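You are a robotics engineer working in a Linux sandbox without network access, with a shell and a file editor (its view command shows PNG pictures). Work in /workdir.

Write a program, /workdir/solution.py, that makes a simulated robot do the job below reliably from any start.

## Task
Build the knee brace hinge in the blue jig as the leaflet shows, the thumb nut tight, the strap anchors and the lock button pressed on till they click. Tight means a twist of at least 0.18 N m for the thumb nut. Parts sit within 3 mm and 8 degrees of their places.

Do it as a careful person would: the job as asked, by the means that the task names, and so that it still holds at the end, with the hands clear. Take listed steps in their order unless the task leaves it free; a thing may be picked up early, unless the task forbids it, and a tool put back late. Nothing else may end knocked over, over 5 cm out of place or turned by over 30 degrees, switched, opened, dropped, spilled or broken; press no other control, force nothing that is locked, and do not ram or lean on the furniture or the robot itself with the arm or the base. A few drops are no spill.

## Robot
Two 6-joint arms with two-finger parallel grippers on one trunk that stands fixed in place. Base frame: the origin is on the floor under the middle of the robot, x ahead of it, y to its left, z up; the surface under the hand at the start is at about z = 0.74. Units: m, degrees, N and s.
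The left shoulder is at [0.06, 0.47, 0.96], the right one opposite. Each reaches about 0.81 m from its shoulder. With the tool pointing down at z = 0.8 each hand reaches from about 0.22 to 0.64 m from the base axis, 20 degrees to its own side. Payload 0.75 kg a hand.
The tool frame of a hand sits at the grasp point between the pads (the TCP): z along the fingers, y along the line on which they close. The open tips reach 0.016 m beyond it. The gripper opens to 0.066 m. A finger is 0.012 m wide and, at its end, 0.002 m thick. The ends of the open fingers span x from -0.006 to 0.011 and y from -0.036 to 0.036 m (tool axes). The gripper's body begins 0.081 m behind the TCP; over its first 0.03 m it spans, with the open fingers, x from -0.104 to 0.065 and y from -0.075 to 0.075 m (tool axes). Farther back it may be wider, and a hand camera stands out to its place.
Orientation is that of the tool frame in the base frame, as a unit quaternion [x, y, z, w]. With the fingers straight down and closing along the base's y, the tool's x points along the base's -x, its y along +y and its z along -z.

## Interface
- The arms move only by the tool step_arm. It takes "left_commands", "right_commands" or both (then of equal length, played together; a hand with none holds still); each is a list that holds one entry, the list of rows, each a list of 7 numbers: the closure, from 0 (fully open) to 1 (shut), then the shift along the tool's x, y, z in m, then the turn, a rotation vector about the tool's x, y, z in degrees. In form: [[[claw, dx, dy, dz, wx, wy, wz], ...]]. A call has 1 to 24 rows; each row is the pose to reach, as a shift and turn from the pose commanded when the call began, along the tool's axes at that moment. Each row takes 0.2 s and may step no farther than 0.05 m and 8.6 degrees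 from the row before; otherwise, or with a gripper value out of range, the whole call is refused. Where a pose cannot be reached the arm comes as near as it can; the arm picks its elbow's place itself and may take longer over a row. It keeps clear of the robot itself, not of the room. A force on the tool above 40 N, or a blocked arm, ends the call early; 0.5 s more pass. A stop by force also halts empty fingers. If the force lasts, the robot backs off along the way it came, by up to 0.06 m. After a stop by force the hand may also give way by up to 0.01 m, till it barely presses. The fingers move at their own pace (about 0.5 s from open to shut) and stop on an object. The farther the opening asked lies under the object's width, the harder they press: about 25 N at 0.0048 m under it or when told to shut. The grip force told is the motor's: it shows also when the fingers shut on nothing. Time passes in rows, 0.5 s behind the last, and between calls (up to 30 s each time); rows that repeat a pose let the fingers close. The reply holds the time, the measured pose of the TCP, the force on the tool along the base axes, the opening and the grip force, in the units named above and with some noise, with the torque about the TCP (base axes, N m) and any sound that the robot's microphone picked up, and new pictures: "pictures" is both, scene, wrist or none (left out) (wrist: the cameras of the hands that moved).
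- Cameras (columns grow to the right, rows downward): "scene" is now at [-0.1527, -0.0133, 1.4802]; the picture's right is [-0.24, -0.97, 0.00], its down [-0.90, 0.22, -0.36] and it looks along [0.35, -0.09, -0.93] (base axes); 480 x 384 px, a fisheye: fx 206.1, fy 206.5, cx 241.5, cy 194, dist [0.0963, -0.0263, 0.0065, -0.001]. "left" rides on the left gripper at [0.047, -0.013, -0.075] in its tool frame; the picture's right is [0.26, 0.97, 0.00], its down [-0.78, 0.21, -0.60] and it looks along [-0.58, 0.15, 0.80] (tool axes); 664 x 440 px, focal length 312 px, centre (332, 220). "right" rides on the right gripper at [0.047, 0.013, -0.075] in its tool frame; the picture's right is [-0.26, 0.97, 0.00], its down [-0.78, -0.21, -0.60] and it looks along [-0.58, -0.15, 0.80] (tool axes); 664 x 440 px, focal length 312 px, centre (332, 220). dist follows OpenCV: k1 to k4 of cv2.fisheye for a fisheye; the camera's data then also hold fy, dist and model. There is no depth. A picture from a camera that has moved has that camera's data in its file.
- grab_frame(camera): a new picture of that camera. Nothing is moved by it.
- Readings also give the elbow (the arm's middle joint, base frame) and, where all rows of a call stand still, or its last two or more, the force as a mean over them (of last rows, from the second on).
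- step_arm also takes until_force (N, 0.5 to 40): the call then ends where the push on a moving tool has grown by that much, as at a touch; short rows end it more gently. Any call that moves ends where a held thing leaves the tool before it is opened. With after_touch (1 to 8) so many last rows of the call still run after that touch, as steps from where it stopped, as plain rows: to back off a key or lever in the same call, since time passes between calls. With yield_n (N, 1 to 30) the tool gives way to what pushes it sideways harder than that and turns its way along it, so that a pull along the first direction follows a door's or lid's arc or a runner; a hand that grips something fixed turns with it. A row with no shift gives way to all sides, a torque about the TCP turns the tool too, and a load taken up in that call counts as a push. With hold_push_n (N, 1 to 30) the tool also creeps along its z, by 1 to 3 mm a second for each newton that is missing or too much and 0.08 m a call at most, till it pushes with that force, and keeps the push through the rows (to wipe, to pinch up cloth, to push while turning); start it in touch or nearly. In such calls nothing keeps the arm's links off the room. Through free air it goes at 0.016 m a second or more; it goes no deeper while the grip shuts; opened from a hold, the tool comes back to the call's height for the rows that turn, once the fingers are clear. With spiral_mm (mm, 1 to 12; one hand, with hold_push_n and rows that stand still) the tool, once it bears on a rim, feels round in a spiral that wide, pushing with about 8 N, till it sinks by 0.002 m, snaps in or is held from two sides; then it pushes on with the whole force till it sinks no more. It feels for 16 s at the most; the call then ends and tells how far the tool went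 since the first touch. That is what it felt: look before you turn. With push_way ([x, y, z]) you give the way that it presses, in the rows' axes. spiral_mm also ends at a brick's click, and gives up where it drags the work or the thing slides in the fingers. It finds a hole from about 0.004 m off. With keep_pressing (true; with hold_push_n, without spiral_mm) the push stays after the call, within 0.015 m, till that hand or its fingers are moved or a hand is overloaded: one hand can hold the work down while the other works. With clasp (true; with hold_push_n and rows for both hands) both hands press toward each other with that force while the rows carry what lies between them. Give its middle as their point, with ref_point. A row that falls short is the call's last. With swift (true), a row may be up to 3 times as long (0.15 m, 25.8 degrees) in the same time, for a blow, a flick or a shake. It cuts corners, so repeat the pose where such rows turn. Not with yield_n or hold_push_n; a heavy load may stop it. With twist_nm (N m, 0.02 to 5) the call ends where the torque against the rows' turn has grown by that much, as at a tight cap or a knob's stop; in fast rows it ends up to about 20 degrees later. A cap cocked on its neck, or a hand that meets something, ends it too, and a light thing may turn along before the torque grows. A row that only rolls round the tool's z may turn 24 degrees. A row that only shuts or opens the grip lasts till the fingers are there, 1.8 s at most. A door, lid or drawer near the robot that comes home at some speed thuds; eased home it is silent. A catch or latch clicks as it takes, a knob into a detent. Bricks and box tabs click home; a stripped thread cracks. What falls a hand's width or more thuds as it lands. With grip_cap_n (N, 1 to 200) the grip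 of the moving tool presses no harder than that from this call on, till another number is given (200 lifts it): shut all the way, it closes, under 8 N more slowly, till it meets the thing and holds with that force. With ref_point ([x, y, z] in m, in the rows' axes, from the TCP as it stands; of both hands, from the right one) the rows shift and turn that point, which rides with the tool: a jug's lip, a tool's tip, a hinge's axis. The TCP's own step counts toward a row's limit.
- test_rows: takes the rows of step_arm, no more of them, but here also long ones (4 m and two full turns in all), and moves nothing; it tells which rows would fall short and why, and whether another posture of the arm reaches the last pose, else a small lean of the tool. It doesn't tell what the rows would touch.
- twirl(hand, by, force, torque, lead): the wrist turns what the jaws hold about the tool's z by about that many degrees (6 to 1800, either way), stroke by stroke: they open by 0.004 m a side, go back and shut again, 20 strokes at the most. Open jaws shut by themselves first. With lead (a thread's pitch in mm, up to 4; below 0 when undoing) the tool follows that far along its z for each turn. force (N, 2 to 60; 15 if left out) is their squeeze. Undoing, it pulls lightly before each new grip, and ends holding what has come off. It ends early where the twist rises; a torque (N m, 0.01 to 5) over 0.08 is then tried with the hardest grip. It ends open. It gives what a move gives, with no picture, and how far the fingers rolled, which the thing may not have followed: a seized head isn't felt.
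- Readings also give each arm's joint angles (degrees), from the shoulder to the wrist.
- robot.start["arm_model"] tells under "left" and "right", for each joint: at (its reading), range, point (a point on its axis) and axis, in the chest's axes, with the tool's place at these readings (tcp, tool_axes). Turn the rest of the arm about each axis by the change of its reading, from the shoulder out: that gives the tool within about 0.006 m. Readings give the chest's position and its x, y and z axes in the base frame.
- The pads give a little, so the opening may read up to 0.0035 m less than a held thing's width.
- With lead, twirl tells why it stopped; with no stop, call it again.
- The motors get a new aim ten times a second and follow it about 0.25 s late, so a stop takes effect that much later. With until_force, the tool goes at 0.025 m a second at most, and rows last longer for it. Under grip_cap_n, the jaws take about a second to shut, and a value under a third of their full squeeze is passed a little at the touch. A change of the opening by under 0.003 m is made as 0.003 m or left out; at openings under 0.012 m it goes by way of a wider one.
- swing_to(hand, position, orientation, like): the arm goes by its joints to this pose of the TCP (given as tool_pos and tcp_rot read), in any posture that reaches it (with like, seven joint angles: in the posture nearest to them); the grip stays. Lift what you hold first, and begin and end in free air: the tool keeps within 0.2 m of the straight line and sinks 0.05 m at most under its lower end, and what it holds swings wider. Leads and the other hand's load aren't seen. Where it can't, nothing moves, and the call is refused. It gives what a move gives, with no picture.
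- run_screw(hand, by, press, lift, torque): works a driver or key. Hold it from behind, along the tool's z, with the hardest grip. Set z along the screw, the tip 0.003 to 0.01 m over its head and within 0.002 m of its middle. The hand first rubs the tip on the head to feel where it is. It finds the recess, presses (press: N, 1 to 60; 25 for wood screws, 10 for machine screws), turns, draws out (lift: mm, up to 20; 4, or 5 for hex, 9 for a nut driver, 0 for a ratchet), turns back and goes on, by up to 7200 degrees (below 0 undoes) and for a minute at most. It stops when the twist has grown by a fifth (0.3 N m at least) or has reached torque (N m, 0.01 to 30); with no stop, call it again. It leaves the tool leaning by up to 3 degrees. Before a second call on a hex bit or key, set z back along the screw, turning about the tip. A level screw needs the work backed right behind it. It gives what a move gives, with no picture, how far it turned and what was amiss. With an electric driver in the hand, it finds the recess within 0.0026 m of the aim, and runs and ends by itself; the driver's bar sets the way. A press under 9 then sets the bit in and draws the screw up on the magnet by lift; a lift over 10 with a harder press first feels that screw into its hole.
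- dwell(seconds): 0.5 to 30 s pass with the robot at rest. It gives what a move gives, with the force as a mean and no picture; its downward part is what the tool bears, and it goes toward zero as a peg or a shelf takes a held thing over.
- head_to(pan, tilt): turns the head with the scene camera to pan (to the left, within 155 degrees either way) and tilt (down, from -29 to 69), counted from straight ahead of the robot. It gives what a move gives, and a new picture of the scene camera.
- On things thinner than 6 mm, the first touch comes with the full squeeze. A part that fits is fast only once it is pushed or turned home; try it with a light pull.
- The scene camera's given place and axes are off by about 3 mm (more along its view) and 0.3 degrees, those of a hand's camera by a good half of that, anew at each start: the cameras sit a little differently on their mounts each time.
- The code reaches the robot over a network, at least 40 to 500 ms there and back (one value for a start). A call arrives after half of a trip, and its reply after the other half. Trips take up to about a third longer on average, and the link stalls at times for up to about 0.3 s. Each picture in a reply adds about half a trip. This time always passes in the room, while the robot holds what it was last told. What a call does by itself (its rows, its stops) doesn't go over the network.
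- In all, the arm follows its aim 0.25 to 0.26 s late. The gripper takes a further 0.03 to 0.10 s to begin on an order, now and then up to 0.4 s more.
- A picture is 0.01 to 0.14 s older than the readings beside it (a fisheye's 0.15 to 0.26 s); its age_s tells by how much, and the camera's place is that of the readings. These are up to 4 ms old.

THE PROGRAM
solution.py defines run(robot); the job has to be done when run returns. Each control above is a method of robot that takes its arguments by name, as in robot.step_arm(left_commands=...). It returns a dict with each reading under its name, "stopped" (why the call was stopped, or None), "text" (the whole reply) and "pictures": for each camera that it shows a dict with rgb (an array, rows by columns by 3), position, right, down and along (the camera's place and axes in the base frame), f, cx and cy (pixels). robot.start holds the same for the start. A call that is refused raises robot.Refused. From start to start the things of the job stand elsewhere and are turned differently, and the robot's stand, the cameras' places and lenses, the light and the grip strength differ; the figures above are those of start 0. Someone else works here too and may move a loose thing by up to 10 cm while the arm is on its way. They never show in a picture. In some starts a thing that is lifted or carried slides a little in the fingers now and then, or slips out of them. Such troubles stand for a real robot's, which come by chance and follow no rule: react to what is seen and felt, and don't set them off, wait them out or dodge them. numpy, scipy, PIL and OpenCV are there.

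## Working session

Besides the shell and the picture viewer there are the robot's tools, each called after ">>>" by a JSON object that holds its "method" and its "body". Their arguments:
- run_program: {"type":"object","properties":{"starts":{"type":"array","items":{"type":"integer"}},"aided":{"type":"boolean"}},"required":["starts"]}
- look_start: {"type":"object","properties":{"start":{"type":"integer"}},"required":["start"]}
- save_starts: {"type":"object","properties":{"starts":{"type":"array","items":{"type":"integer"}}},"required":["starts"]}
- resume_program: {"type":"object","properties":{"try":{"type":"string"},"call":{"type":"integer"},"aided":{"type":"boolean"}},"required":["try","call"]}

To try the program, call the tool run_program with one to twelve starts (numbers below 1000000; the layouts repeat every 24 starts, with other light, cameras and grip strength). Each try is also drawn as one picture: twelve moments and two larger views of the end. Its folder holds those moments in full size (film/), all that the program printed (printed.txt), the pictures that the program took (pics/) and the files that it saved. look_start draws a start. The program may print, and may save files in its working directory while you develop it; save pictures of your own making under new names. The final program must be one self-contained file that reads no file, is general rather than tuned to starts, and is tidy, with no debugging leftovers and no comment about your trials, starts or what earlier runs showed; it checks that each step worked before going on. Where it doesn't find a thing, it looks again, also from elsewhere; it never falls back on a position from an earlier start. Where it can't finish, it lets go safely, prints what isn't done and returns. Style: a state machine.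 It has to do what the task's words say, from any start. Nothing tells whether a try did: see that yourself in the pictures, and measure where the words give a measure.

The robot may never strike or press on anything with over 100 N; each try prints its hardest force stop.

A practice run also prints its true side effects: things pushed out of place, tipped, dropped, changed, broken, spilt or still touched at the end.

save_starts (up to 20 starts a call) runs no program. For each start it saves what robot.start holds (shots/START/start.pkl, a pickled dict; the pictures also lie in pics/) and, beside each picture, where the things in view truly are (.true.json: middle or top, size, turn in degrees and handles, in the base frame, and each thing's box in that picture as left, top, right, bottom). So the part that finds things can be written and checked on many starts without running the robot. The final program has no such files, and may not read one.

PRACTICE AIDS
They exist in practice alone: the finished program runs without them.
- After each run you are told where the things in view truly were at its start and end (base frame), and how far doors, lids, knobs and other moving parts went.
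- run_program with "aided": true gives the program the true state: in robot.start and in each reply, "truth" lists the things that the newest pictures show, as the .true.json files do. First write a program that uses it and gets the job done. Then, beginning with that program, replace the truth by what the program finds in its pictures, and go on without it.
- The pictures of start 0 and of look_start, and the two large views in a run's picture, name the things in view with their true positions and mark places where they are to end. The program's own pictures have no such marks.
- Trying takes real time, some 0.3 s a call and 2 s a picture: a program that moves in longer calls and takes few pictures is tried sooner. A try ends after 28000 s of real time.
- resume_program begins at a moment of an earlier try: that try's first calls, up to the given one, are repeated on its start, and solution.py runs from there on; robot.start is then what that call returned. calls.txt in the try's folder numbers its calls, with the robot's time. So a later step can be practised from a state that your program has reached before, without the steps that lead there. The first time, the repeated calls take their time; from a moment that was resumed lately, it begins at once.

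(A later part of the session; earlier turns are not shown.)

```bash
cd /workdir && cat src/f_arm.py src/h_plan.py
```

```text
# ---------------------------------------------------------------- moving soft arms

class Slack:
    """Learns how far from its command each joint comes to rest: sag under weight, and friction against its way."""

    # Per joint, in degrees: sag, sag per N m more than the usual load, friction, friction per N m more.
    USUAL = np.array([[0, 0, 0.22, 0], [1.4, 0.15, 0.78, 0.07], [0.5, 0.15, 0.46, 0.05],
                      [0, 1.1, 0.14, 0], [0.07, 0.4, 0.1, 0], [0, 0, 0.27, 0]]) * DEG
    DOUBT = np.array([[0.03, 0, 0.06, 0], [0.15, 0.04, 0.1, 0.02], [0.2, 0.2, 0.1, 0.08],
                      [0.08, 0.6, 0.05, 0], [0.1, 0.5, 0.06, 0.1], [0.08, 0, 0.08, 0]]) * DEG
    LOAD = np.array([0, 8.5, 3.8, 0, 0, 0])

    def __init__(self, hand):
        self.hand = hand
        self.values = np.r_[self.USUAL.ravel(), np.zeros(6)]
        self.cov = np.diag(np.r_[self.DOUBT.ravel() ** 2, np.diag(spread(0.5 * MM, 0.1 * DEG))])

    def terms(self, q, way):
        load = weight_torques(self.hand, q) - self.LOAD
        return (np.eye(6)[:, :, None] * np.c_[np.ones(6), load, -way, -way * load]).reshape(6, 24)

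    def command(self, q, way):
        """The pose to command so that the joints, each going its way (1, -1, or 0 for staying), rest at q."""
        return nudge(forward(self.hand, q - self.terms(q, way) @ self.values[:24])[0], -self.values[24:])

    def doubt_command(self, cov):
        self.cov[24:, 24:] += cov

    def learn(self, command, q, way, moved):
        slopes = forward(self.hand, q)[1]
        rows = np.c_[slopes @ self.terms(q, way), np.eye(6)]
        unexplained = np.where(moved, 0.04 * DEG, 1.0 * DEG)
        noise = spread(0.7 * MM, 0.12 * DEG) + slopes * unexplained ** 2 @ slopes.T
        self.doubt_command(spread(0.06 * MM, 0.01 * DEG))
        miss = gap(self.command(q, way), command)
        doubt = rows @ self.cov @ rows.T + noise
        if miss @ np.linalg.solve(doubt, miss) < 60:
            gain = self.cov @ rows.T @ np.linalg.inv(doubt)
            self.values = self.values + gain @ miss
            self.cov = self.cov - gain @ rows @ self.cov


class Arm:
    WORTH_MOVING = np.array([0.02, 0.04, 0.08, 0.12, 0.1, 0.25]) * DEG

    def __init__(self, robot, belief, hand):
        self.robot, self.hand = robot, hand
        self.tool = Tool(belief, hand, self.joints_in(robot.start))
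        self.camera = Frame(belief, self.tool, camera_mount(hand), spread(1.2 * MM, 0.15 * DEG))
        self.slack = Slack(hand)
        self.command = None
        self.closure = 0.0
        self.opening = robot.start[hand + "_opening"]
        self.reply = robot.start
        self.whites = []

    def joints_in(self, reply):
        tool = pose(reply[self.hand + "_tool_pos"], Rotation.from_quat(reply[self.hand + "_tcp_rot"]).as_matrix())
        return joints_for(self.hand, tool, np.delete(reply[self.hand + "_joint angles"], 2) * DEG + JOINT_ZERO)

    def read(self, reply):
        self.reply = reply
        self.opening = max(0.0, reply[self.hand + "_opening"])
        self.tool.follow(self.joints_in(reply))

    def shot(self, picture=None):
        picture = picture or self.robot.grab_frame(camera=self.hand)["pictures"][self.hand]
        self.whites.append(table_white(picture["rgb"]))
        usual = np.median(self.whites, 0)
        return Shot(picture, usual * np.clip(self.whites[-1].mean() / usual.mean(), 0.9, 1.1))

    def fingers(self):
        return [(FINGERS[side], pose([0, side * self.opening / 2, 0])) for side in (1, -1)]

    def swing(self, tool):
        """Go by the joints through free air, which also makes the commanded pose known."""
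        q = self.tool.joints(tool)
        self.command = self.slack.command(q, np.sign(q - self.tool.q))
        self.read(self.robot.swing_to(hand=self.hand, position=self.command[:3, 3].tolist(),
                                      orientation=Rotation.from_matrix(self.command[:3, :3]).as_quat().tolist()))

    def send(self, commands, **options):
        """Command these poses row by row. Tells why the robot stopped early, or None."""
        rows, before = [], self.command
        for command in commands:
            step = gap(command, before)
            count = int(max(norm(step[:3]) / 0.045, norm(step[3:]) / (7.5 * DEG))) + 1
            rows += [nudge(before, step * (k + 1) / count) for k in range(count)]
            before = command
        for first in range(0, len(rows), 24):
            steps = [both_halves(self.command[:3, :3].T) @ gap(command, self.command) for command in rows[first:first + 24]]
            table = [[self.closure, *step[:3].round(4).tolist(), *(step[3:] / DEG).round(2).tolist()] for step in steps]
            reply = self.robot.step_arm(**{self.hand + "_commands": [table]}, **options)
            self.command = self.command @ pose(table[-1][1:4], turn(np.multiply(table[-1][4:], DEG)))
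            self.read(reply)
            if reply["stopped"]:
                self.command = forward(self.hand, self.tool.q)[0]
                self.slack.doubt_command(spread(3 * MM, 0.5 * DEG))
                return reply["stopped"]
        return None

    def follow(self, path, free=True, **options):
        """Pass through these joint angles, a row each, taking up each joint's friction before it is to move."""
        start = self.tool.q
        way, turned, commands = np.zeros(6), start.copy(), []
        path = [start, *path, path[-1]]
        for k, q in enumerate(path):
            ahead = path[min(k + 2, len(path) - 1)] - turned
            way = np.where(np.abs(ahead) > self.WORTH_MOVING, np.sign(ahead), way)
            turned = np.where(way * (q - turned) > 0, q, turned)
            commands.append(self.slack.command(turned, way))
        stopped = self.send(commands, **options)
        if free and not stopped:
            moved = (way != 0) & (np.abs(path[-1] - path[max(0, len(path) - 6)]) > 2 * self.WORTH_MOVING)
            self.slack.learn(self.command, self.tool.q, way, moved)
        return stopped

    def line(self, goal, pace):
        """Joint angles along the straight way to goal, at about pace a row, easing in and out."""
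        start, q, path = self.tool.world(), self.tool.q, []
        step = gap(goal, start)
        for share in eased(max(norm(step[:3]), 0.2 * norm(step[3:])) / pace):
            q = self.tool.joints(nudge(start, step * share), q)
            path.append(q)
        return path

    def slide(self, goal, pace=0.012, free=True, **options):
        return self.follow(self.line(goal, pace), free, **options)

    def travel(self, goal, rise):
        """Go by the joints. rise tells for a pose on the way how much higher the hand has to pass."""
        start = self.tool.q
        end = self.tool.joints(goal, start * [1, 1, 1, 0.5, 1, 0.5])
        rows = max(norm(goal[:3, 3] - self.tool.world()[:3, 3]) / 0.026, np.abs(end - start).max() / (5 * DEG))
        path = np.array([start + share * (end - start) for share in [0, *eased(rows)]])
        models = [self.tool.model(q) for q in path]
        rises = np.array([max(0.0, rise(tool)) for tool, _ in models])
        order = np.arange(len(path))
        rises = (rises - 0.012 * np.abs(order - order[:, None])).max(1)
        lifts = np.outer(rises / [slopes[2, 1] for _, slopes in models], [0, 1, 0, 0, 0, 0])
        up, down = (np.linspace(0, 1, int(rises[k] / 0.012 + 0.7), endpoint=False)[:, None] * lifts[k] for k in (0, -1))
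        return self.follow([*(start + up), *(path + lifts), *(end + down[::-1]), end])

    def trim(self, goal, point, within, tries=5):
        """Bring a point of the tool's frame over its place at goal, by the waist and the wrist alone."""
        for _ in range(tries):
            here = apply(self.tool.world(), point)
            miss = (apply(goal, point) - here)[:2]
            if norm(miss) < within:
                return True
            slopes = (lever(here - self.tool.world()[:3, 3]) @ self.tool.model(self.tool.q)[1][:, :6])[:2] * [1, 0, 0, 1, 1, 0]
            if self.follow([self.tool.q + 0.8 * np.linalg.pinv(slopes, 0.05) @ miss]):
                return False
        return norm((apply(goal, point) - apply(self.tool.world(), point))[:2]) < within

    def settle(self, goal, point=(0, 0, 0), within=1 * MM, height=1.5 * MM, angle=0.7 * DEG):
        for _ in range(3):
            miss = gap(goal, self.tool.world())
            if norm(miss[:2]) < 2 * MM and abs(miss[2]) < height and norm(miss[3:]) < angle:
                break
            if self.slide(goal, 0.004):
                return False
        return self.trim(goal, point, within)

    def rise(self, height, pace=0.012, **options):
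        return self.slide(raised(self.tool.world(), height), pace, **options)

    def creep(self, rows, force=3, way=(0, 0, -1)):
        """Push gently along a way for so many rows. Unlike a move to a pose, this adds no scatter."""
        before, way = forward(self.hand, self.tool.q)[0], np.divide(way, norm(way))
        stopped = self.send([self.command] * int(np.clip(rows, 1, 24)), hold_push_n=force, push_way=(way @ self.command[:3, :3]).tolist())
        if not stopped:
            gone = gap(forward(self.hand, self.tool.q)[0], before)[:3] @ way
            self.command = shifted(self.command, way * (gone + 0.5 * MM))
            self.slack.doubt_command(np.outer(np.r_[way, 0, 0, 0], np.r_[way, 0, 0, 0]) * (1.5 * MM) ** 2)
        return stopped

    def open_on_the_way(self, opening):
        self.closure = float(np.clip(1 - opening / FULL_OPENING, 0, 1))

    def grip(self, opening, **options):
        self.open_on_the_way(opening)
        return self.send([self.command] * 2, **options)


def eased(rows):
    shares = np.linspace(0, 1, int(rows) + 2)[1:]
    return shares ** 2 * (3 - 2 * shares)


# ---------------------------------------------------------------- choosing grips

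GRIP_POINT = np.array([3.9, 0, 11]) * MM
FINGER_SKIN = {side: np.vstack([solid.skin(spacing * MM) for solid, spacing in zip(FINGERS[side], (2, 6, 10))]) for side in (1, -1)}
BODY_SKIN = np.vstack([solid.skin(15 * MM) for solid in PALM + LENS])
LET_GO = 3 * MM


def hand_skin(opening):
    return np.vstack([BODY_SKIN] + [FINGER_SKIN[side] + [0, side * opening / 2, 0] for side in (1, -1)])


class Relief:
    """The heights of all that stands on the table, a cell for each mm."""

    CORNER, SIZE, UNIT = np.array([0.2, -0.75]), np.array([800, 1500]), 0.5 * MM

    def __init__(self, things):
        self.maps = {0: np.zeros(self.SIZE[::-1], np.uint8)}
        pieces = [apply(thing.world(), solid.corners) for thing in things for solid in thing.kind.solids]
        for corners in sorted(pieces, key=lambda corners: corners[:, 2].max()):
            height = int(np.clip((corners[:, 2].max() - TABLE_Z) / self.UNIT + 0.5, 0, 255))
            fill_hull(self.maps[0], (corners[:, :2] - self.CORNER) / MM, height)

    def heights(self, points, margin):
        """The top of all that is within margin mm of each point, seen from above."""
        if margin not in self.maps:
            self.maps[margin] = grown(self.maps[0], margin)
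        x, y = np.clip(np.rint((points[:, :2] - self.CORNER) / MM), 0, self.SIZE - 1).astype(int).T
        return TABLE_Z + self.maps[margin][y, x] * self.UNIT

    def rise(self, points, margin):
        return (self.heights(points, margin) - points[:, 2]).max()


def posture_cost(arm, tool):
    """How awkward it is for an arm to come down to this pose; infinite if it can't."""
    cost = 0.0
    for height in (0, 0.04):
        q = (joints_for(arm.hand, raised(tool, height)) - arm.tool.errors[:6]) / DEG
        if (q < JOINT_LOW).any() or (q > JOINT_HIGH).any():
            return np.inf
        cost += max(0, q[1] - 77) / 3 + max(0, 36 - q[2]) / 12 + max(0, 20 - abs(q[4])) / 5 + (q[3] / 90) ** 2 / 2 + (q[5] / 90) ** 2 / 2
    return cost


def alike(place, kind):
    """The poses in which a thing of this kind looks as it does at place."""
    return [place @ pose(rotation=rot_z(angle * DEG)) for angle in range(0, 360, kind.period or 8)]


def best_pick(arm, relief, places, hold, width):
    """Of the poses that stand for the part, the one to take it by: (cost, pose, opening)."""
    best = (np.inf, None, None)
    for place in places:
        cost = posture_cost(arm, place @ hold)
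        for room in (6, 3.5) if cost < best[0] else ():
            opening = min(FULL_OPENING, width + 2 * room * MM)
            points = apply(place @ hold, hand_skin(opening))
            if relief.rise(points, 1) < 0:
                near = sum(np.clip(relief.rise(points, margin) / MM + 1, 0, 4) for margin in (3, 5)) / 2
                best = min(best, (cost + near + (6 - room) / 2, place, opening), key=lambda option: option[0])
    return best


def best_seat(arm, relief, seats, hold, width):
    """Of the poses that stand for the seat, the one to set the part in: (cost, pose, height at which to let go)."""
    best = (np.inf, None, None)
    for seat in seats:
        cost = posture_cost(arm, seat @ hold)
        if cost < best[0]:
            points = apply(seat @ hold, np.vstack([hand_skin(width), hand_skin(min(FULL_OPENING, width + 2 * LET_GO))]))
            drop = max(0.0, relief.rise(points, 2) + 1 * MM)
            best = min(best, (cost + drop / 0.003 + (drop / 0.008) ** 2, seat, drop), key=lambda option: option[0])
    return best


# hold: the tool's pose in the part's frame. start, seat: the part's pose at both ends.
Plan = namedtuple("Plan", "cost arm hold width start opening seat drop")


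def plan_move(arms, relief, kind, start, seat):
    """The best way for one of these arms to take a part from start to seat, or None."""
    best = None
    starts, seats = alike(start, kind), alike(seat, kind)
    for arm, (way, x, y, z, width), tilt in itertools.product(arms, kind.grips, range(15, 56, 4)):
        hold = pose(np.array([x, y, z]) * MM, leaning(way * DEG, tilt * DEG)) @ pose(-GRIP_POINT)
        cost = tilt / 12 + np.hypot(x - kind.grips[0][1], y - kind.grips[0][2]) / 20
        seat_cost, seat, drop = best_seat(arm, relief, seats, hold, width * MM)
        if cost + seat_cost < (best.cost if best else np.inf):
            pick_cost, start, opening = best_pick(arm, relief, starts, hold, width * MM)
            if cost + seat_cost + pick_cost < (best.cost if best else np.inf):
                best = Plan(cost + seat_cost + pick_cost, arm, hold, width * MM, start, opening, seat, drop)
    return best


# ---------------------------------------------------------------- the leaflet

# A gate is where a part meets a pin or hole on its way down: the height above its seat, the point of the part that
# has to be in line there, and how well (mm).
Gate = namedtuple("Gate", "height point tolerance")
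# A part's seat (mm): x and y in the frame of the part of step `on` (None: the jig), and the height over the table.
Step = namedtuple("Step", "name on x y z gates")


def gate(height, tolerance, x=0, y=0):
    return Gate(height * MM, np.array([x, y, 0]) * MM, tolerance * MM)


STEPS = [Step("cuff", None, 0, y, top, [gate(9, 1.1)]) for y, top in NESTS] + [
    Step("pad", None, 0, 0, 12.2, [gate(16.3, 1.1)]),
    Step("hub", None, 0, 0, 22.2, [gate(33.4, 1.3, x=38), gate(6.3, 1.2)]),
    Step("washer", 5, 0, 0, 28, [gate(40, 0.8)]),
    Step("thigh bar", 5, 0, 0, 31, [gate(37, 0.8), gate(14, 1.5, y=150)]),
    Step("washer", 5, 0, 0, 35, [gate(33, 0.8)]),
    Step("calf bar", 5, 0, 0, 38, [gate(30, 0.8), gate(14, 1.5, y=-135)]),
    Step("washer", 5, 0, 0, 42, [gate(26, 0.8)]),
    Step("plate", 5, 0, 0, 45, [gate(23, 0.8), gate(10.6, 1.4, x=38)]),
    Step("green pin", 11, *PIN_HOLES["green pin"], 28.1, [gate(25, 0.6)]),
    Step("red pin", 11, *PIN_HOLES["red pin"], 28.1, [gate(25, 0.6)]),
    Step("nut", 5, 0, 0, 53, [gate(15, 0.8)]),
    Step("button", 7, 0, 55, 35, [gate(9, 1.0)]),
] + [Step("anchor", k, 0, 0, top + 16, [gate(10, 1.0)]) for k, (_, top) in enumerate(NESTS)]
BAR_CUFFS = {"thigh bar": (0, 1), "calf bar": (2, 3)}
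```

```bash
cd /workdir && cat src/i_job.py
```

```text
# ---------------------------------------------------------------- the job

HELD = spread(2.5 * MM, 6 * DEG)
SEATED = spread(0.8 * MM, 2 * DEG, 2 * DEG, 3 * MM)
ON_TRAY = level(1.5 * MM, 2 * DEG)
# Where the left hand looks for things (x, y, tilt of the hand, turn of the hand); the right one mirrors it.
VIEWS = ((0.47, 0.39, 0, 0), (0.58, 0.40, 5, 25), (0.69, 0.36, 15, 0), (0.77, 0.34, 22, -15), (0.58, 0.29, 5, -20),
         (0.45, 0.50, 0, 0), (0.72, 0.48, 18, 10), (0.68, 0.22, 20, 15), (0.42, 0.28, 0, 20))


def viewpoint(hand, x, y, tilt, swivel=0, distance=0.3):
    """The pose from which the hand's camera sees a point of the table clear of the fingers."""
    rotation = leaning(heading_to(hand, (x, y)) + swivel * DEG, tilt * DEG)
    seen = camera_mount(hand)[:3, 3] + distance * np.array([-0.38, 0.08 * SIDE[hand], 0.92])
    return pose([x, y, TABLE_Z] - rotation @ seen, rotation)


def resting_pose(hand):
    return pose([0.34, 0.43 * SIDE[hand], 0.94], leaning(-0.15 * SIDE[hand], 0))


def backed(tool, up, back=0.0):
    way = -tool[:2, 0] / norm(tool[:2, 0])
    return shifted(tool, [*(-back * way), up])


class Job:
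    """A state machine: each state is a method that returns the next one."""

    def __init__(self, robot):
        self.robot = robot
        self.scene = Scene(robot)
        self.arms = self.scene.arms
        self.placed = []
        self.part = self.plan = None
        self.tries = 0

    @property
    def step(self):
        return STEPS[len(self.placed)]

    def run(self, state):
        while state:
            LOG("state", job=self, state=state)
            state = state()

    # ------------------------------------------------------------ helpers

    def go(self, arm, goal):
        """Travel to goal over everything, with the other arm out of the way."""
        other = self.other(arm)
        way = np.linspace(arm.tool.world()[:2, 3], goal[:2, 3], 10)
        if np.linalg.norm(way - other.tool.world()[:2, 3], axis=1).min() < 0.38:
            self.rest(other)
        return self.cross(arm, goal)

    def other(self, arm):
        return self.arms[HANDS[1 - HANDS.index(arm.hand)]]

    def rest(self, arm):
        if norm(gap(arm.tool.world(), resting_pose(arm.hand))[:3]) > 0.05:
            self.cross(arm, resting_pose(arm.hand))

    def cross(self, arm, goal):
        relief = Relief(self.scene.standing())
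        load = [hand_skin(arm.opening)[::3]]
        load += [apply(thing.local, solid.corners) for thing in self.scene.things if thing.parent is arm.tool for solid in thing.kind.solids]
        load = np.vstack(load)
        return arm.travel(goal, lambda tool: relief.rise(apply(tool, load), 15) + 0.014)

    def scan(self, arm, x, y, tilt, swivel):
        side = SIDE[arm.hand]
        arm.open_on_the_way(FULL_OPENING)
        self.go(arm, viewpoint(arm.hand, x, y * side, tilt, swivel * side))
        self.scene.take_stock(arm, self.scene.photograph(arm), self.missing())

    def loose(self, name):
        return [thing for thing in self.scene.things if thing.name == name and not thing.lost and thing not in self.placed]

    def missing(self):
        names = [step.name for step in STEPS[len(self.placed):]]
        return [name for name in set(names) for _ in range(names.count(name) - len(self.loose(name)))]

    def seat(self):
        """Where the part of this step belongs, given how the parts under it lie."""
        step, jig = self.step, self.scene.jig
        base = np.eye(4) if step.on is None else self.placed[step.on].local
        x, y = base[:2, 3] + rot_z(yaw_of(base))[:2, :2] @ [step.x * MM, step.y * MM]
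        studs = np.array([self.placed[k].local[:2, 3] - [x, y] for k in BAR_CUFFS.get(step.name, ())])
        yaw = -np.mean(studs[:, 0] / studs[:, 1]) if len(studs) else -y / 0.038 if step.name == "plate" else 0.0
        return jig.world() @ pose([x, y, step.z * MM], rot_z(yaw))

    def guides(self):
        """The placed parts whose pins or holes the part of this step has to meet."""
        return [self.placed[k] for k in (self.step.on, *BAR_CUFFS.get(self.step.name, ())) if k is not None]

    def target(self):
        """The seat, turned the way in which the part is to go in."""
        seat, period = self.seat(), self.part.kind.period * DEG
        turned = yaw_of(self.plan.seat) - yaw_of(seat)
        return seat @ pose(rotation=rot_z(round(turned / period) * period if period > 90 * DEG else turned))

    def over(self, height, back=0.0):
        """The hand's pose that holds the part so high over its seat."""
        return backed(self.target() @ inverse(self.part.local), height, back)

    def miss(self, point=(0, 0, 0)):
        return apply(self.part.world(), point) - apply(self.target(), point)

    def line_up(self, gate, hover):
        """Bring the held part just over a gate with all joints already on their way down."""
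        arm, point = self.plan.arm, apply(self.part.local, gate.point)
        for attempt in range(5):
            arm.settle(self.over(hover), point, within=0.6 * gate.tolerance, angle=0.4 * DEG)
            self.scene.look(arm, *self.guides(), self.part)
            point = apply(self.part.local, gate.point)
            arm.trim(self.over(hover), point, within=0.7 * gate.tolerance)
            LOG("hover", arm=arm, goal=self.over(hover), point=point)
            arm.rise(min(-3 * MM, gate.height + 5 * MM - self.miss(gate.point)[2]), 0.004, free=False)
            arm.creep(1)
            LOG("ready", arm=arm, goal=self.over(gate.height), point=point)
            if norm(self.miss(gate.point)[:2]) < gate.tolerance * (1 + 0.15 * attempt):
                break

    def sink(self, height, point=(0, 0, 0)):
        """Lower the held part gently to this height over its seat. Tells whether it got there."""
        for _ in range(5):
            left = self.miss(point)[2] - height
            if left < 1.2 * MM:
                return True
            self.plan.arm.creep(left / (2.8 * MM) + 0.7)
            LOG(f"sink {left / MM:.1f}", arm=self.plan.arm, goal=self.over(height), point=apply(self.part.local, point))
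            if self.miss(point)[2] - height > max(1.2 * MM, left - 0.6 * MM):
                break
        return False

    # ------------------------------------------------------------ states

    def start(self):
        for hand, arm in self.arms.items():
            self.scene.calibrate(arm, arm.shot(self.robot.start["pictures"][hand]))
            arm.swing(resting_pose(hand))
        for pan, tilt in ((0, 50), (10, 40), (-10, 60)):
            picture = self.robot.head_to(pan=pan, tilt=tilt)["pictures"]["scene"]
            jig, tray = (find_board(picture, KINDS[name].solids[0], tint) for name, tint in (("jig", 1), ("tray", -1)))
            if jig is not None and tray is not None:
                break
        else:
            return self.give_up
        rough = spread(6 * MM, 0.01 * DEG, 1.2 * DEG, 0.05 * MM)
        self.scene.jig, self.scene.tray = self.scene.add("jig", None, jig, rough, None), self.scene.add("tray", None, tray, rough, None)
        for name, *at in TRAY_PLACES:
            self.scene.add(name, self.scene.tray, pose(np.array(at) * MM), level(0.7 * MM, 0.3 * DEG), ON_TRAY)
        return self.survey

    def survey(self):
        """Each hand first finds its own errors by the jig and the tray, and then the loose parts on its side."""
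        for hand in HANDS[::-1]:
            arm, side = self.arms[hand], SIDE[hand]
            for x, y, tilt, swivel in ((0.5, 0.14, 0, 0), (0.52, 0.18, 10, -20), (0.5, 0.1, 0, 20)):
                self.go(arm, viewpoint(hand, x, y * side, tilt, swivel * side))
                if self.scene.photograph(arm).anchored:
                    break
            else:
                return self.give_up
            self.scan(arm, *VIEWS[0])
        for view, hand in itertools.product(VIEWS[1:5], HANDS[::-1]):
            if self.missing():
                self.scan(self.arms[hand], *view)
        LOG(f"missing {self.missing()}")
        return self.choose

    def search(self):
        before = len(self.loose(self.step.name))
        for view, hand in itertools.product(VIEWS, HANDS):
            self.scan(self.arms[hand], *view)
            if len(self.loose(self.step.name)) > before:
                return self.choose
        return self.give_up

    def choose(self):
        if len(self.placed) == len(STEPS):
            return self.finish
        self.tries += 1
        if self.tries > 6:
            return self.give_up
        options = [(plan_move(self.arms.values(), Relief(self.scene.standing(part)), part.kind, part.world(), self.seat()), part)
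                   for part in self.loose(self.step.name)]
        options = [option for option in options if option[0]]
        if not options:
            return self.search
        self.plan, self.part = min(options, key=lambda option: option[0].cost)
        self.part.local = inverse(self.part.outer()) @ self.plan.start
        LOG(f"plan {self.step.name} {self.plan.arm.hand} cost {self.plan.cost:.1f} tilt {180 - tilt_of(self.plan.hold) / DEG:.0f} drop {self.plan.drop / MM:.1f}")
        return self.pick

    def pick(self):
        part, plan, arm = self.part, self.plan, self.plan.arm

        def grasp(up=0.0, back=0.0):
            return backed(part.world() @ plan.hold, up, back)

        arm.open_on_the_way(plan.opening)
        self.go(arm, grasp(0.055, 0.035))
        for _ in range(2):
            if not self.scene.look(arm, part)[0]:
                part.lost = True
                arm.rise(0.03)
                return self.search
            moved = gap(part.world(), plan.start)
            if norm(moved[:3]) > 0.01 or norm(moved[3:]) > 10 * DEG:
                return self.choose
            arm.settle(grasp(0.017), GRIP_POINT, within=1.2 * MM)
        arm.rise(grasp()[2, 3] - arm.tool.world()[2, 3], 0.008, free=False)
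        LOG("grasp", arm=arm, goal=grasp())
        if abs(arm.tool.world()[2, 3] - grasp()[2, 3]) > 1.6 * MM:
            arm.slide(grasp(), 0.004, free=False)
            LOG("grasp", arm=arm, goal=grasp())
        arm.grip(plan.width - 6 * MM if part.name == "pad" else 0)
        LOG(f"  opening {arm.opening / MM:.1f} of {plan.width / MM:.0f}")
        if not plan.width - 7 * MM < arm.opening < plan.width + 2 * MM:
            arm.grip(plan.opening)
            arm.rise(0.04)
            part.loosen(part.play)
            return self.choose
        part.hand_over(arm.tool, HELD)
        part.loosen(np.diag(np.square([0.4 * MM, 1.5 * MM, 0.4 * MM, 0.7 * DEG, 0.7 * DEG, 0.7 * DEG])))
        across = lever(GRIP_POINT - inverse(plan.hold)[:3, 3])[1] / (0.3 * MM)
        self.scene.belief.absorb(arm.tool, part, Fit(inverse(plan.hold), np.outer(across, across), np.zeros(6), 1, 1))
        arm.rise(0.03, free=False)
        return self.place

    def place(self):
        part, plan, arm, gates = self.part, self.plan, self.plan.arm, self.step.gates
        self.go(arm, self.over(gates[0].height + 0.025, 0.03))
        self.scene.look(arm, *self.guides(), part)
        roof = np.inf
        for gate in gates:
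            hover = min(roof, gate.height + 0.01)
            for attempt in range(4):
                if roof < np.inf and not attempt:
                    self.sink(gate.height + 3 * MM, gate.point)
                    self.scene.look(arm, *self.guides(), part)
                    LOG("next gate", arm=arm, goal=self.over(gate.height), point=apply(part.local, gate.point))
                if roof == np.inf or attempt or norm(self.miss(gate.point)[:2]) > gate.tolerance:
                    self.line_up(gate, hover)
                depth = max(gate.height - 6 * MM, plan.drop)
                self.sink(depth, gate.point)
                part.loosen(0.1 * HELD)
                self.scene.look(arm, part)
                LOG("entered", arm=arm, goal=self.over(depth), point=apply(part.local, gate.point))
                if self.miss(gate.point)[2] < depth + 3 * MM:
                    break
                arm.rise(0.006, free=False)
                part.loosen(0.1 * HELD)
            else:
                return self.give_up
            roof = gate.height - 4 * MM
        self.sink(plan.drop)
        LOG("seat", arm=arm, goal=self.over(plan.drop), point=part.local[:3, 3])
        return self.release

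    def release(self):
        part, plan, arm = self.part, self.plan, self.plan.arm
        arm.grip(plan.width + 2 * LET_GO)
        part.put(self.scene.jig, inverse(self.scene.jig.world()) @ self.target(), spread(0.6 * MM, 0.3 * DEG, 1 * DEG, 0.3 * MM), SEATED)
        arm.rise(max(0.02, self.step.gates[0].height - plan.drop + 0.01), free=False)
        arm.open_on_the_way(FULL_OPENING)
        self.go(arm, backed(arm.tool.world(), 0.015, 0.04))
        seen = self.scene.look(arm, part)
        LOG(f"placed {part.name} {seen} {(gap(part.world(), self.target()) / ([MM] * 3 + [DEG] * 3)).round(1)}")
        self.placed.append(part)
        self.tries = 0
        return self.choose

    def finish(self):
        for arm in self.arms.values():
            self.rest(arm)

    def give_up(self):
        print("Not done:", ", ".join(step.name for step in STEPS[len(self.placed):]))
        return None


def run(robot):
    job = Job(robot)
    job.run(job.start)
```

```bash
cd /workdir && cat src/c_vision.py
```

```text
# ---------------------------------------------------------------- pictures and edges

def table_white(rgb):
    """The colour of the table: the bluer ones among the brightest greys."""
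    colours = rgb[::4, ::4].reshape(-1, 3) + 1.0
    level = colours.mean(1)
    greys = colours[np.ptp(colours, axis=1) < 0.25 * level]
    greys = greys[greys.mean(1) > 0.75 * np.percentile(greys.mean(1), 97)] if len(greys) else colours
    blueness = greys[:, 2] / greys[:, 0]
    return np.median(greys[blueness >= np.percentile(blueness, 40)], 0)


class Shot:
    """A hand camera's picture with its colours scaled so that the table is white."""

    def __init__(self, picture, white):
        self.f = picture["f"]
        self.centre = np.array([picture["cx"], picture["cy"]]) - 0.5
        self.image = cv2.GaussianBlur(picture["rgb"].astype(np.float32) / np.float32(white), (0, 0), 0.6)
        self.size = np.array(self.image.shape[1::-1])
        self.slopes = None
        self.likenesses = {}

    def project(self, points):
        return points[..., :2] / np.maximum(points[..., 2:], 1e-4) * self.f + self.centre

    def rays(self, pixels):
        return np.c_[(pixels - self.centre) / self.f, np.ones(len(pixels))]

    def inside(self, pixels, margin=4):
        return ((pixels > margin) & (pixels < self.size - 1 - margin)).all(-1)

    def colours(self, pixels):
        return cv2.remap(self.image, pixels.astype(np.float32), None, cv2.INTER_LINEAR, borderMode=cv2.BORDER_REPLICATE)

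    def likeness(self, colour):
        """For every second pixel, how well it has this colour (0 to 1)."""
        if colour not in self.likenesses:
            offs = {c: self.image[::2, ::2] - COLOUR_MEAN[c] for c in (colour, COLOUR_INDEX["table"])}
            far = {c: (off @ COLOUR_WEIGHT[c] * off).sum(-1) for c, off in offs.items()}
            self.likenesses[colour] = (far[colour] <= far[COLOUR_INDEX["table"]] + 1) / (1 + np.square(far[colour] / 10))
        return self.likenesses[colour]

    def slope_at(self, pixels):
        if self.slopes is None:
            soft = cv2.GaussianBlur(self.image, (0, 0), 1.5)
            self.slopes = np.dstack([cv2.Sobel(soft, -1, 1, 0, scale=0.5), cv2.Sobel(soft, -1, 0, 1, scale=0.5)])
        index = np.clip(np.rint(pixels).astype(int), 0, self.size - 1)
        return self.slopes[index[..., 1], index[..., 0]]


def contrast_table():
    """For each pair of colours: the direction that tells them apart best, scaled to 1, and how clear that is."""
    means = np.array([COLOURS[c][:3] for c in COLOURS])
    covs = [np.outer(m, m) * COLOURS[c][3] ** 2 + np.outer(m - m.mean(), m - m.mean()) * 0.15 ** 2
            + np.eye(3) * (0.02 + 0.03 * m.mean()) ** 2 for c, m in zip(COLOURS, means)]
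    way, clear = np.zeros((len(means), len(means), 3)), np.zeros((len(means), len(means)))
    for i, j in itertools.permutations(range(len(means)), 2):
        direction = np.linalg.solve(covs[i] + covs[j], means[i] - means[j])
        strength = direction @ (means[i] - means[j]) + 1e-9
        way[i, j] = direction / strength
        noise = 0.012 * norm(way[i, j])
        clear[i, j] = min(1.0, np.sqrt(strength) / 2.5, 0.08 / noise) if strength > 0.8 else 0.0
    return means, np.linalg.inv(covs), way, clear


COLOUR_INDEX = {name: i for i, name in enumerate(COLOURS)}
COLOUR_MEAN, COLOUR_WEIGHT, COLOUR_WAY, COLOUR_CLEAR = contrast_table()


class Sketch:
    """How a list of (solids, pose in the camera) would appear in a shot."""

    def __init__(self, shot, things):
        self.shot = shot
        self.things = things
        self.pieces = []
        for owner, (solids, place) in enumerate(things):
            for solid in solids:
                corners = apply(place, solid.corners)
                ahead = np.flatnonzero(corners[:, 2] > 0.004)
                if len(ahead) < 3:
                    continue
                pixels = shot.project(corners[ahead])
                low, high = pixels.min(0), pixels.max(0)
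                if len(ahead) < len(corners):
                    low, high = low - 2000, high + 2000
                if (high > 0).all() and (low < shot.size).all():
                    self.pieces.append((owner, solid, ahead, pixels, low, high))
        self.colours = np.array([COLOUR_INDEX[p[1].colour] for p in self.pieces] + [COLOUR_INDEX["unknown"]])

    def cast(self, pixels):
        """Index of the piece that each pixel shows (-1 for none), and its depth."""
        rays = self.shot.rays(pixels)
        depth, hit = np.full(len(rays), np.inf), np.full(len(rays), -1)
        u, v = pixels[:, 0], pixels[:, 1]
        for k, (owner, solid, _, _, low, high) in enumerate(self.pieces):
            near = np.flatnonzero((u >= low[0]) & (u <= high[0]) & (v >= low[1]) & (v <= high[1]))
            if len(near):
                place = self.things[owner][1]
                normals = solid.planes[:, :3] @ place[:3, :3].T
                slope = rays[near] @ normals.T + 1e-12
                reach = (normals @ place[:3, 3] - solid.planes[:, 3]) / slope
                enter = np.where(slope < 0, reach, 0).max(1)
                leave = np.where(slope > 0, reach, np.inf).min(1)
                first = (enter < leave) & (enter > 0) & (enter < depth[near])
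                depth[near[first]], hit[near[first]] = enter[first], k
        return hit, depth

    def edges(self, spacing=4.0):
        """Points on the visible outlines of the first thing, where the colour should change."""
        found = [np.zeros((0, 6))]
        place = self.things[0][1]
        for k, (owner, solid, ahead, pixels, _, _) in enumerate(self.pieces):
            if owner > 0 or not solid.seen:
                continue
            hull = cv2.convexHull(pixels.astype(np.float32), returnPoints=False)[:, 0]
            after = np.roll(hull, -1)
            sides = pixels[after] - pixels[hull]
            lengths = np.linalg.norm(sides, axis=1) + 1e-9
            useful = np.minimum(lengths, 700)
            ends = np.cumsum(useful)
            at = np.arange(spacing / 2, ends[-1], spacing if ends[-1] < 700 else 2 * spacing)
            side = np.searchsorted(ends, at)
            part = 1 - (ends[side] - at) / useful[side]
            first, second = ahead[hull[side]], ahead[after[side]]
            depths = apply(place, solid.corners)[:, 2]
            part = part * depths[first] / (part * depths[first] + (1 - part) * depths[second])
            points = solid.corners[first] * (1 - part[:, None]) + solid.corners[second] * part[:, None]
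            normals = (sides / lengths[:, None])[side][:, ::-1] * [1, -1]
            found.append(np.c_[np.full(len(at), k), points, normals])
        found = np.vstack(found)
        found = found[self.shot.inside(self.shot.project(apply(place, found[:, 1:4])))]
        piece, points, normals = found[:, 0].astype(int), apply(place, found[:, 1:4]), found[:, 4:]
        offsets = np.array([-2.5, -0.4, 0.4, 2.5, -6.0, 6.0])
        hit, depth = self.cast((self.shot.project(points) + offsets[:, None, None] * normals).reshape(-1, 2))
        hit, depth = hit.reshape(6, -1), depth.reshape(6, -1)
        colour = self.colours[hit]
        finger = colour == COLOUR_INDEX["finger"]
        keep = (hit[1] == piece) & (colour[2] == colour[3]) & (COLOUR_CLEAR[colour[1], colour[2]] > 0)
        keep &= (colour[0] == colour[1]) | (COLOUR_CLEAR[colour[0], colour[1]] < 0.5)
        keep &= depth[2] > points[:, 2] - 0.002
        keep &= finger[1] | ~(finger[2] | (finger & (depth < points[:, 2] + 0.004)).any(0))
        return Edges(found[keep, 1:4], normals[keep], colour[1][keep], colour[2][keep])


Edges = namedtuple("Edges", "point normal inner outer")


def unlike(colours, index):
    """Squared distance of colours (points by samples by 3) from the colour expected at each point."""
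    off = colours - COLOUR_MEAN[index][:, None]
    return (off @ COLOUR_WEIGHT[index] * off).sum(-1)


def find_edges(shot, edges, pixels, reach):
    """Along each normal: the offset of the best-fitting colour step, and how convincing it is (0 to 1)."""
    reach = np.broadcast_to(reach, len(pixels))
    span = int(np.ceil(reach.max())) + 4
    offsets = np.arange(-span, span + 0.1, 0.5)
    line = pixels[:, None] + offsets[:, None] * edges.normal[:, None]
    along = edges.normal[:, None, ::-1] * [1, -1]
    profile = (shot.colours(line) + shot.colours(line + along) + shot.colours(line - along)) / 3
    value = np.einsum("nkc,nc->nk", profile, COLOUR_WAY[edges.inner, edges.outer])
    step = (value[:, 2:-8] + value[:, 3:-7] - value[:, 7:-3] - value[:, 8:-2]) / 2
    offsets = offsets[5:-5]
    fitting = 1 / (1 + (unlike(profile[:, :-10], edges.inner) + unlike(profile[:, 10:], edges.outer)) / 25)
    peak = np.zeros(step.shape, bool)
    peak[:, 1:-1] = (step[:, 1:-1] >= step[:, :-2]) & (step[:, 1:-1] > step[:, 2:])
    quality = np.clip(step / 0.45, 0, 1) * np.minimum(1.4 * fitting, 1) * peak * (step > 0.1)
    best = np.clip((quality * np.exp(-np.square(offsets / reach[:, None]))).argmax(1), 1, len(offsets) - 2)
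    rows = np.arange(len(best))
    before, here, after = step[rows, best - 1], step[rows, best], step[rows, best + 1]
    fine = np.clip(0.5 * (before - after) / np.minimum(before - 2 * here + after, -1e-6), -0.5, 0.5)
    offset = offsets[best] + 0.5 * fine
    return offset, quality[rows, best] * (np.abs(offset) < 1.3 * reach)


def best_shift(shot, edges, pixels, reach):
    """The shift of the whole sketch, up to reach pixels, that lays its edges on the picture's."""
    pick = np.arange(0, len(pixels), max(1, len(pixels) // 250))
    pattern = -np.einsum("nd,nc->ndc", edges.normal[pick], COLOUR_WAY[edges.inner[pick], edges.outer[pick]]).reshape(-1, 6)
    steps = np.arange(-(reach // 2) * 2, reach + 1, 2.0)
    shifts = np.array(list(itertools.product(steps, steps)))
    response = np.einsum("snk,nk->sn", shot.slope_at(pixels[pick] + shifts[:, None]), pattern.astype(np.float32))
    score = np.clip(response, -0.2, 0.6) @ COLOUR_CLEAR[edges.inner[pick], edges.outer[pick]]
    return shifts[(score * (1 - 0.15 * (shifts ** 2).sum(1) / reach ** 2)).argmax()]


def pixel_slopes(shot, points):
    """How the pixels of points (camera frame) move with a shift and a turn of them about the camera."""
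    x, y, z = points.T
    zero = np.zeros(len(z))
    by_shift = (shot.f / z)[:, None, None] * np.stack([np.c_[zero + 1, zero, -x / z], np.c_[zero, zero + 1, -y / z]], 1)
    return np.concatenate([by_shift, np.cross(points[:, None], by_shift)], 2)


# place: the thing's pose in the camera. A step d from there costs d' weight d / 2 - pull' d.
# support: the share of its edges that the picture bears out. count: how many of those there are.
Fit = namedtuple("Fit", "place weight pull support count")


def fit_thing(shot, solids, start, prior, others, carried=()):
    """Lay a thing's edges on the picture, from the pose start with covariance prior. Carried things move with it."""
    place, stiffness = start, np.linalg.inv(prior)
    edges, reach = None, None
    for stage, narrowing in enumerate((None, 1.0, 0.8, 0.55, 0.35, 0.2)):
        if stage in (0, 4) or norm(gap(place, sketched)[:3]) > 0.002 or norm(gap(place, sketched)[3:]) > 0.03:
            sketched = place
            edges = Sketch(shot, [(solids, place)] + [(s, place @ p) for s, p in carried] + others).edges()
        if len(edges.point) < 10:
            return Fit(place, np.zeros((6, 6)), np.zeros(6), 0.0, 0.0)
        points = apply(place, edges.point)
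        pixels = shot.project(points)
        slopes = pixel_slopes(shot, points) @ lever(-place[:3, 3])
        if stage == 0:
            mean = slopes.mean(0)
            doubt = mean @ prior @ mean.T
            reach = min(11.0, 3 * np.sqrt(np.einsum("ndi,ij,ndj->", slopes, prior, slopes) / len(pixels) / 2))
            if np.trace(doubt) > 8:
                shift = best_shift(shot, edges, pixels, min(70, 2.2 * np.sqrt(np.trace(doubt))))
                place = nudge(place, prior @ mean.T @ np.linalg.solve(doubt + np.eye(2), shift))
                off_mean = slopes - mean
                reach = min(reach, 4 + 2.5 * np.sqrt(np.einsum("ndi,ij,ndj->", off_mean, prior, off_mean) / len(pixels) / 2))
            continue
        now = max(2.5, reach * narrowing)
        offset, quality = find_edges(shot, edges, pixels, now)
        per_mm = shot.f * MM / points[:, 2]
        clear = COLOUR_CLEAR[edges.inner, edges.outer]
        noise = np.hypot(0.25 * now, 0.2 * per_mm)
        weights = quality * clear / (noise ** 2 + offset ** 2)
        rows = np.c_[np.einsum("nd,ndk->nk", edges.normal, slopes), np.hypot(0.25, 0.1 * per_mm)]
        weight, pull = rows.T @ (rows * weights[:, None]), rows.T @ (weights * offset)
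        swelling = weight[:6, 6] / (weight[6, 6] + 1)
        weight, pull = weight[:6, :6] - np.outer(swelling, weight[6, :6]), pull[:6] - swelling * pull[6]
        step = np.linalg.solve(weight + stiffness, pull + stiffness @ gap(start, place))
        place, pull = nudge(place, step), pull - weight @ step
    good = clear @ ((quality > 0.25) & (np.abs(offset - rows[:, :6] @ step) < 0.9 + 0.25 * per_mm))
    size = np.ptp(edges.point, axis=0).max() + 0.005
    softer = np.linalg.inv(np.eye(6) + weight @ spread(0.1 * MM, 0.15 * MM / size))
    return Fit(place, softer @ weight, softer @ pull, good / (clear.sum() + 2), good)


# ---------------------------------------------------------------- finding things

class Pattern:
    """Points on a thing's top with their colours, and points just beside it."""

    def __init__(self, solids):
        corners = np.vstack([solid.corners for solid in solids])
        cell = max(0.7 * MM, np.ptp(corners, axis=0).max() / 250)
        origin = corners[:, :2].min(0) - 14 * cell
        owner = np.zeros((np.ptp(corners[:, :2], axis=0) / cell + 29).astype(int)[::-1], np.uint8)
        solids = sorted(solids, key=lambda solid: solid.corners[:, 2].max())
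        for k, solid in enumerate(solids):
            fill_hull(owner, (solid.corners[:, :2] - origin) / cell, k + 1)
        tops = np.array([0] + [solid.corners[:, 2].max() for solid in solids])
        colours = np.array([0] + [COLOUR_INDEX[solid.colour] for solid in solids])

        def some(mask, count):
            cells = np.argwhere(mask)
            cells = cells[np.random.default_rng(0).permutation(len(cells))[:count]]
            return cells[:, ::-1] * cell + origin, owner[tuple(cells.T)]

        inner, which = some((owner > 0) & (grown(owner, 2) == 255 - grown(255 - owner, 2)), 70)
        self.inner, self.colours = np.c_[inner, tops[which]], colours[which]
        self.main = np.bincount(self.colours).argmax()
        beside = some((grown(owner, 8) > 0) & (grown(owner, 4) == 0), 40)[0]
        self.beside = [np.c_[beside, np.full(len(beside), z)] for z in (0, np.median(self.inner[:, 2]))]


def spot(shot, camera, hidden, pattern, places, yaws):
    """Of upright poses at these places and yaws, the best-looking ones that lie apart, as (score, pose)."""
    view = inverse(camera)

    def sample(points, colour):
        pixels = shot.project(points)
        index = np.clip(pixels / 2, 0, np.array(hidden.shape[::-1]) - 1).astype(int)
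        unseen = hidden[index[..., 1], index[..., 0]] | ~shot.inside(pixels, 1) | (points[..., 2] < 0.02)
        return np.where(unseen, 0.25, shot.likeness(colour)[index[..., 1], index[..., 0]])

    centres = apply(view, places)
    probes = pattern.inner[pattern.colours == pattern.main][:12] @ view[:3, :3].T
    likely = sample(centres[:, None] + probes, pattern.main).mean(1) > 0.33
    places, centres = places[likely], centres[likely]
    scores = np.zeros((len(places), len(yaws)))
    for k, yaw in enumerate(yaws):
        axes = (view[:3, :3] @ rot_z(yaw)).T
        for colour in np.unique(pattern.colours):
            scores[:, k] += sample(centres[:, None] + pattern.inner[pattern.colours == colour] @ axes, colour).sum(1)
        spill = np.minimum(*[sample(centres[:, None] + points @ axes, pattern.main) for points in pattern.beside])
        scores[:, k] = scores[:, k] / len(pattern.inner) - spill.mean(1)
    found = []
    while len(found) < 5 and scores.size and scores.max() > 0.3:
        at, k = np.unravel_index(scores.argmax(), scores.shape)
        found.append((scores[at, k], pose(places[at], rot_z(yaws[k]))))
        scores[np.linalg.norm(places - places[at], axis=1) < 0.022] = 0
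    return found


def find_board(picture, board, tint):
    """The pose of the bluish (tint 1) or brownish (-1) oblong board in the head's picture, or None."""
    cell, white = 0.003, table_white(picture["rgb"])
    low, high = board.corners.min(0), board.corners.max(0)
    size = (np.rint((high - low)[1::-1] / cell / 2).astype(int) * 2 + 1)
    lens = np.array([[picture["f"], 0, picture["cx"] - 0.5], [0, picture["fy"], picture["cy"] - 0.5], [0, 0, 1]])
    cells = np.dstack(np.meshgrid(np.arange(-90, 91), np.arange(-170, 171), [0], indexing="ij")) * cell
    best = (0.35, None)
    for yaw in np.arange(-20, 20.5, 1) * DEG:
        places = apply(pose([0.55, 0, TABLE_Z + 0.7 * high[2]], rot_z(yaw)), cells)
        seen = apply(inverse(picture_pose(picture)), places)
        pixels = cv2.fisheye.distortPoints(seen[..., :2] / seen[..., 2:], lens, np.array(picture["dist"], float))
        colours = cv2.remap(picture["rgb"], pixels.astype(np.float32), None, cv2.INTER_LINEAR) / white
        tinted = np.clip(tint * (colours[..., 2] - colours[..., 0]) / 0.25 - 0.2, 0, 1)
        inner, outer = (cv2.boxFilter(tinted, -1, tuple(s.tolist()), normalize=False) for s in (size, size + 12))
        score = (inner - 1.5 * (outer - inner)) / size.prod()
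        if score.max() > best[0]:
            centre = places[np.unravel_index(score.argmax(), score.shape)] - rot_z(yaw) @ (low + high) / 2
            best = (score.max(), pose([*centre[:2], TABLE_Z], rot_z(yaw)))
    return best[1]


def picture_pose(picture):
    axes = np.array([picture["right"], picture["down"], picture["along"]]).T
    return pose(picture["position"], Rotation.from_matrix(axes).as_matrix())
```

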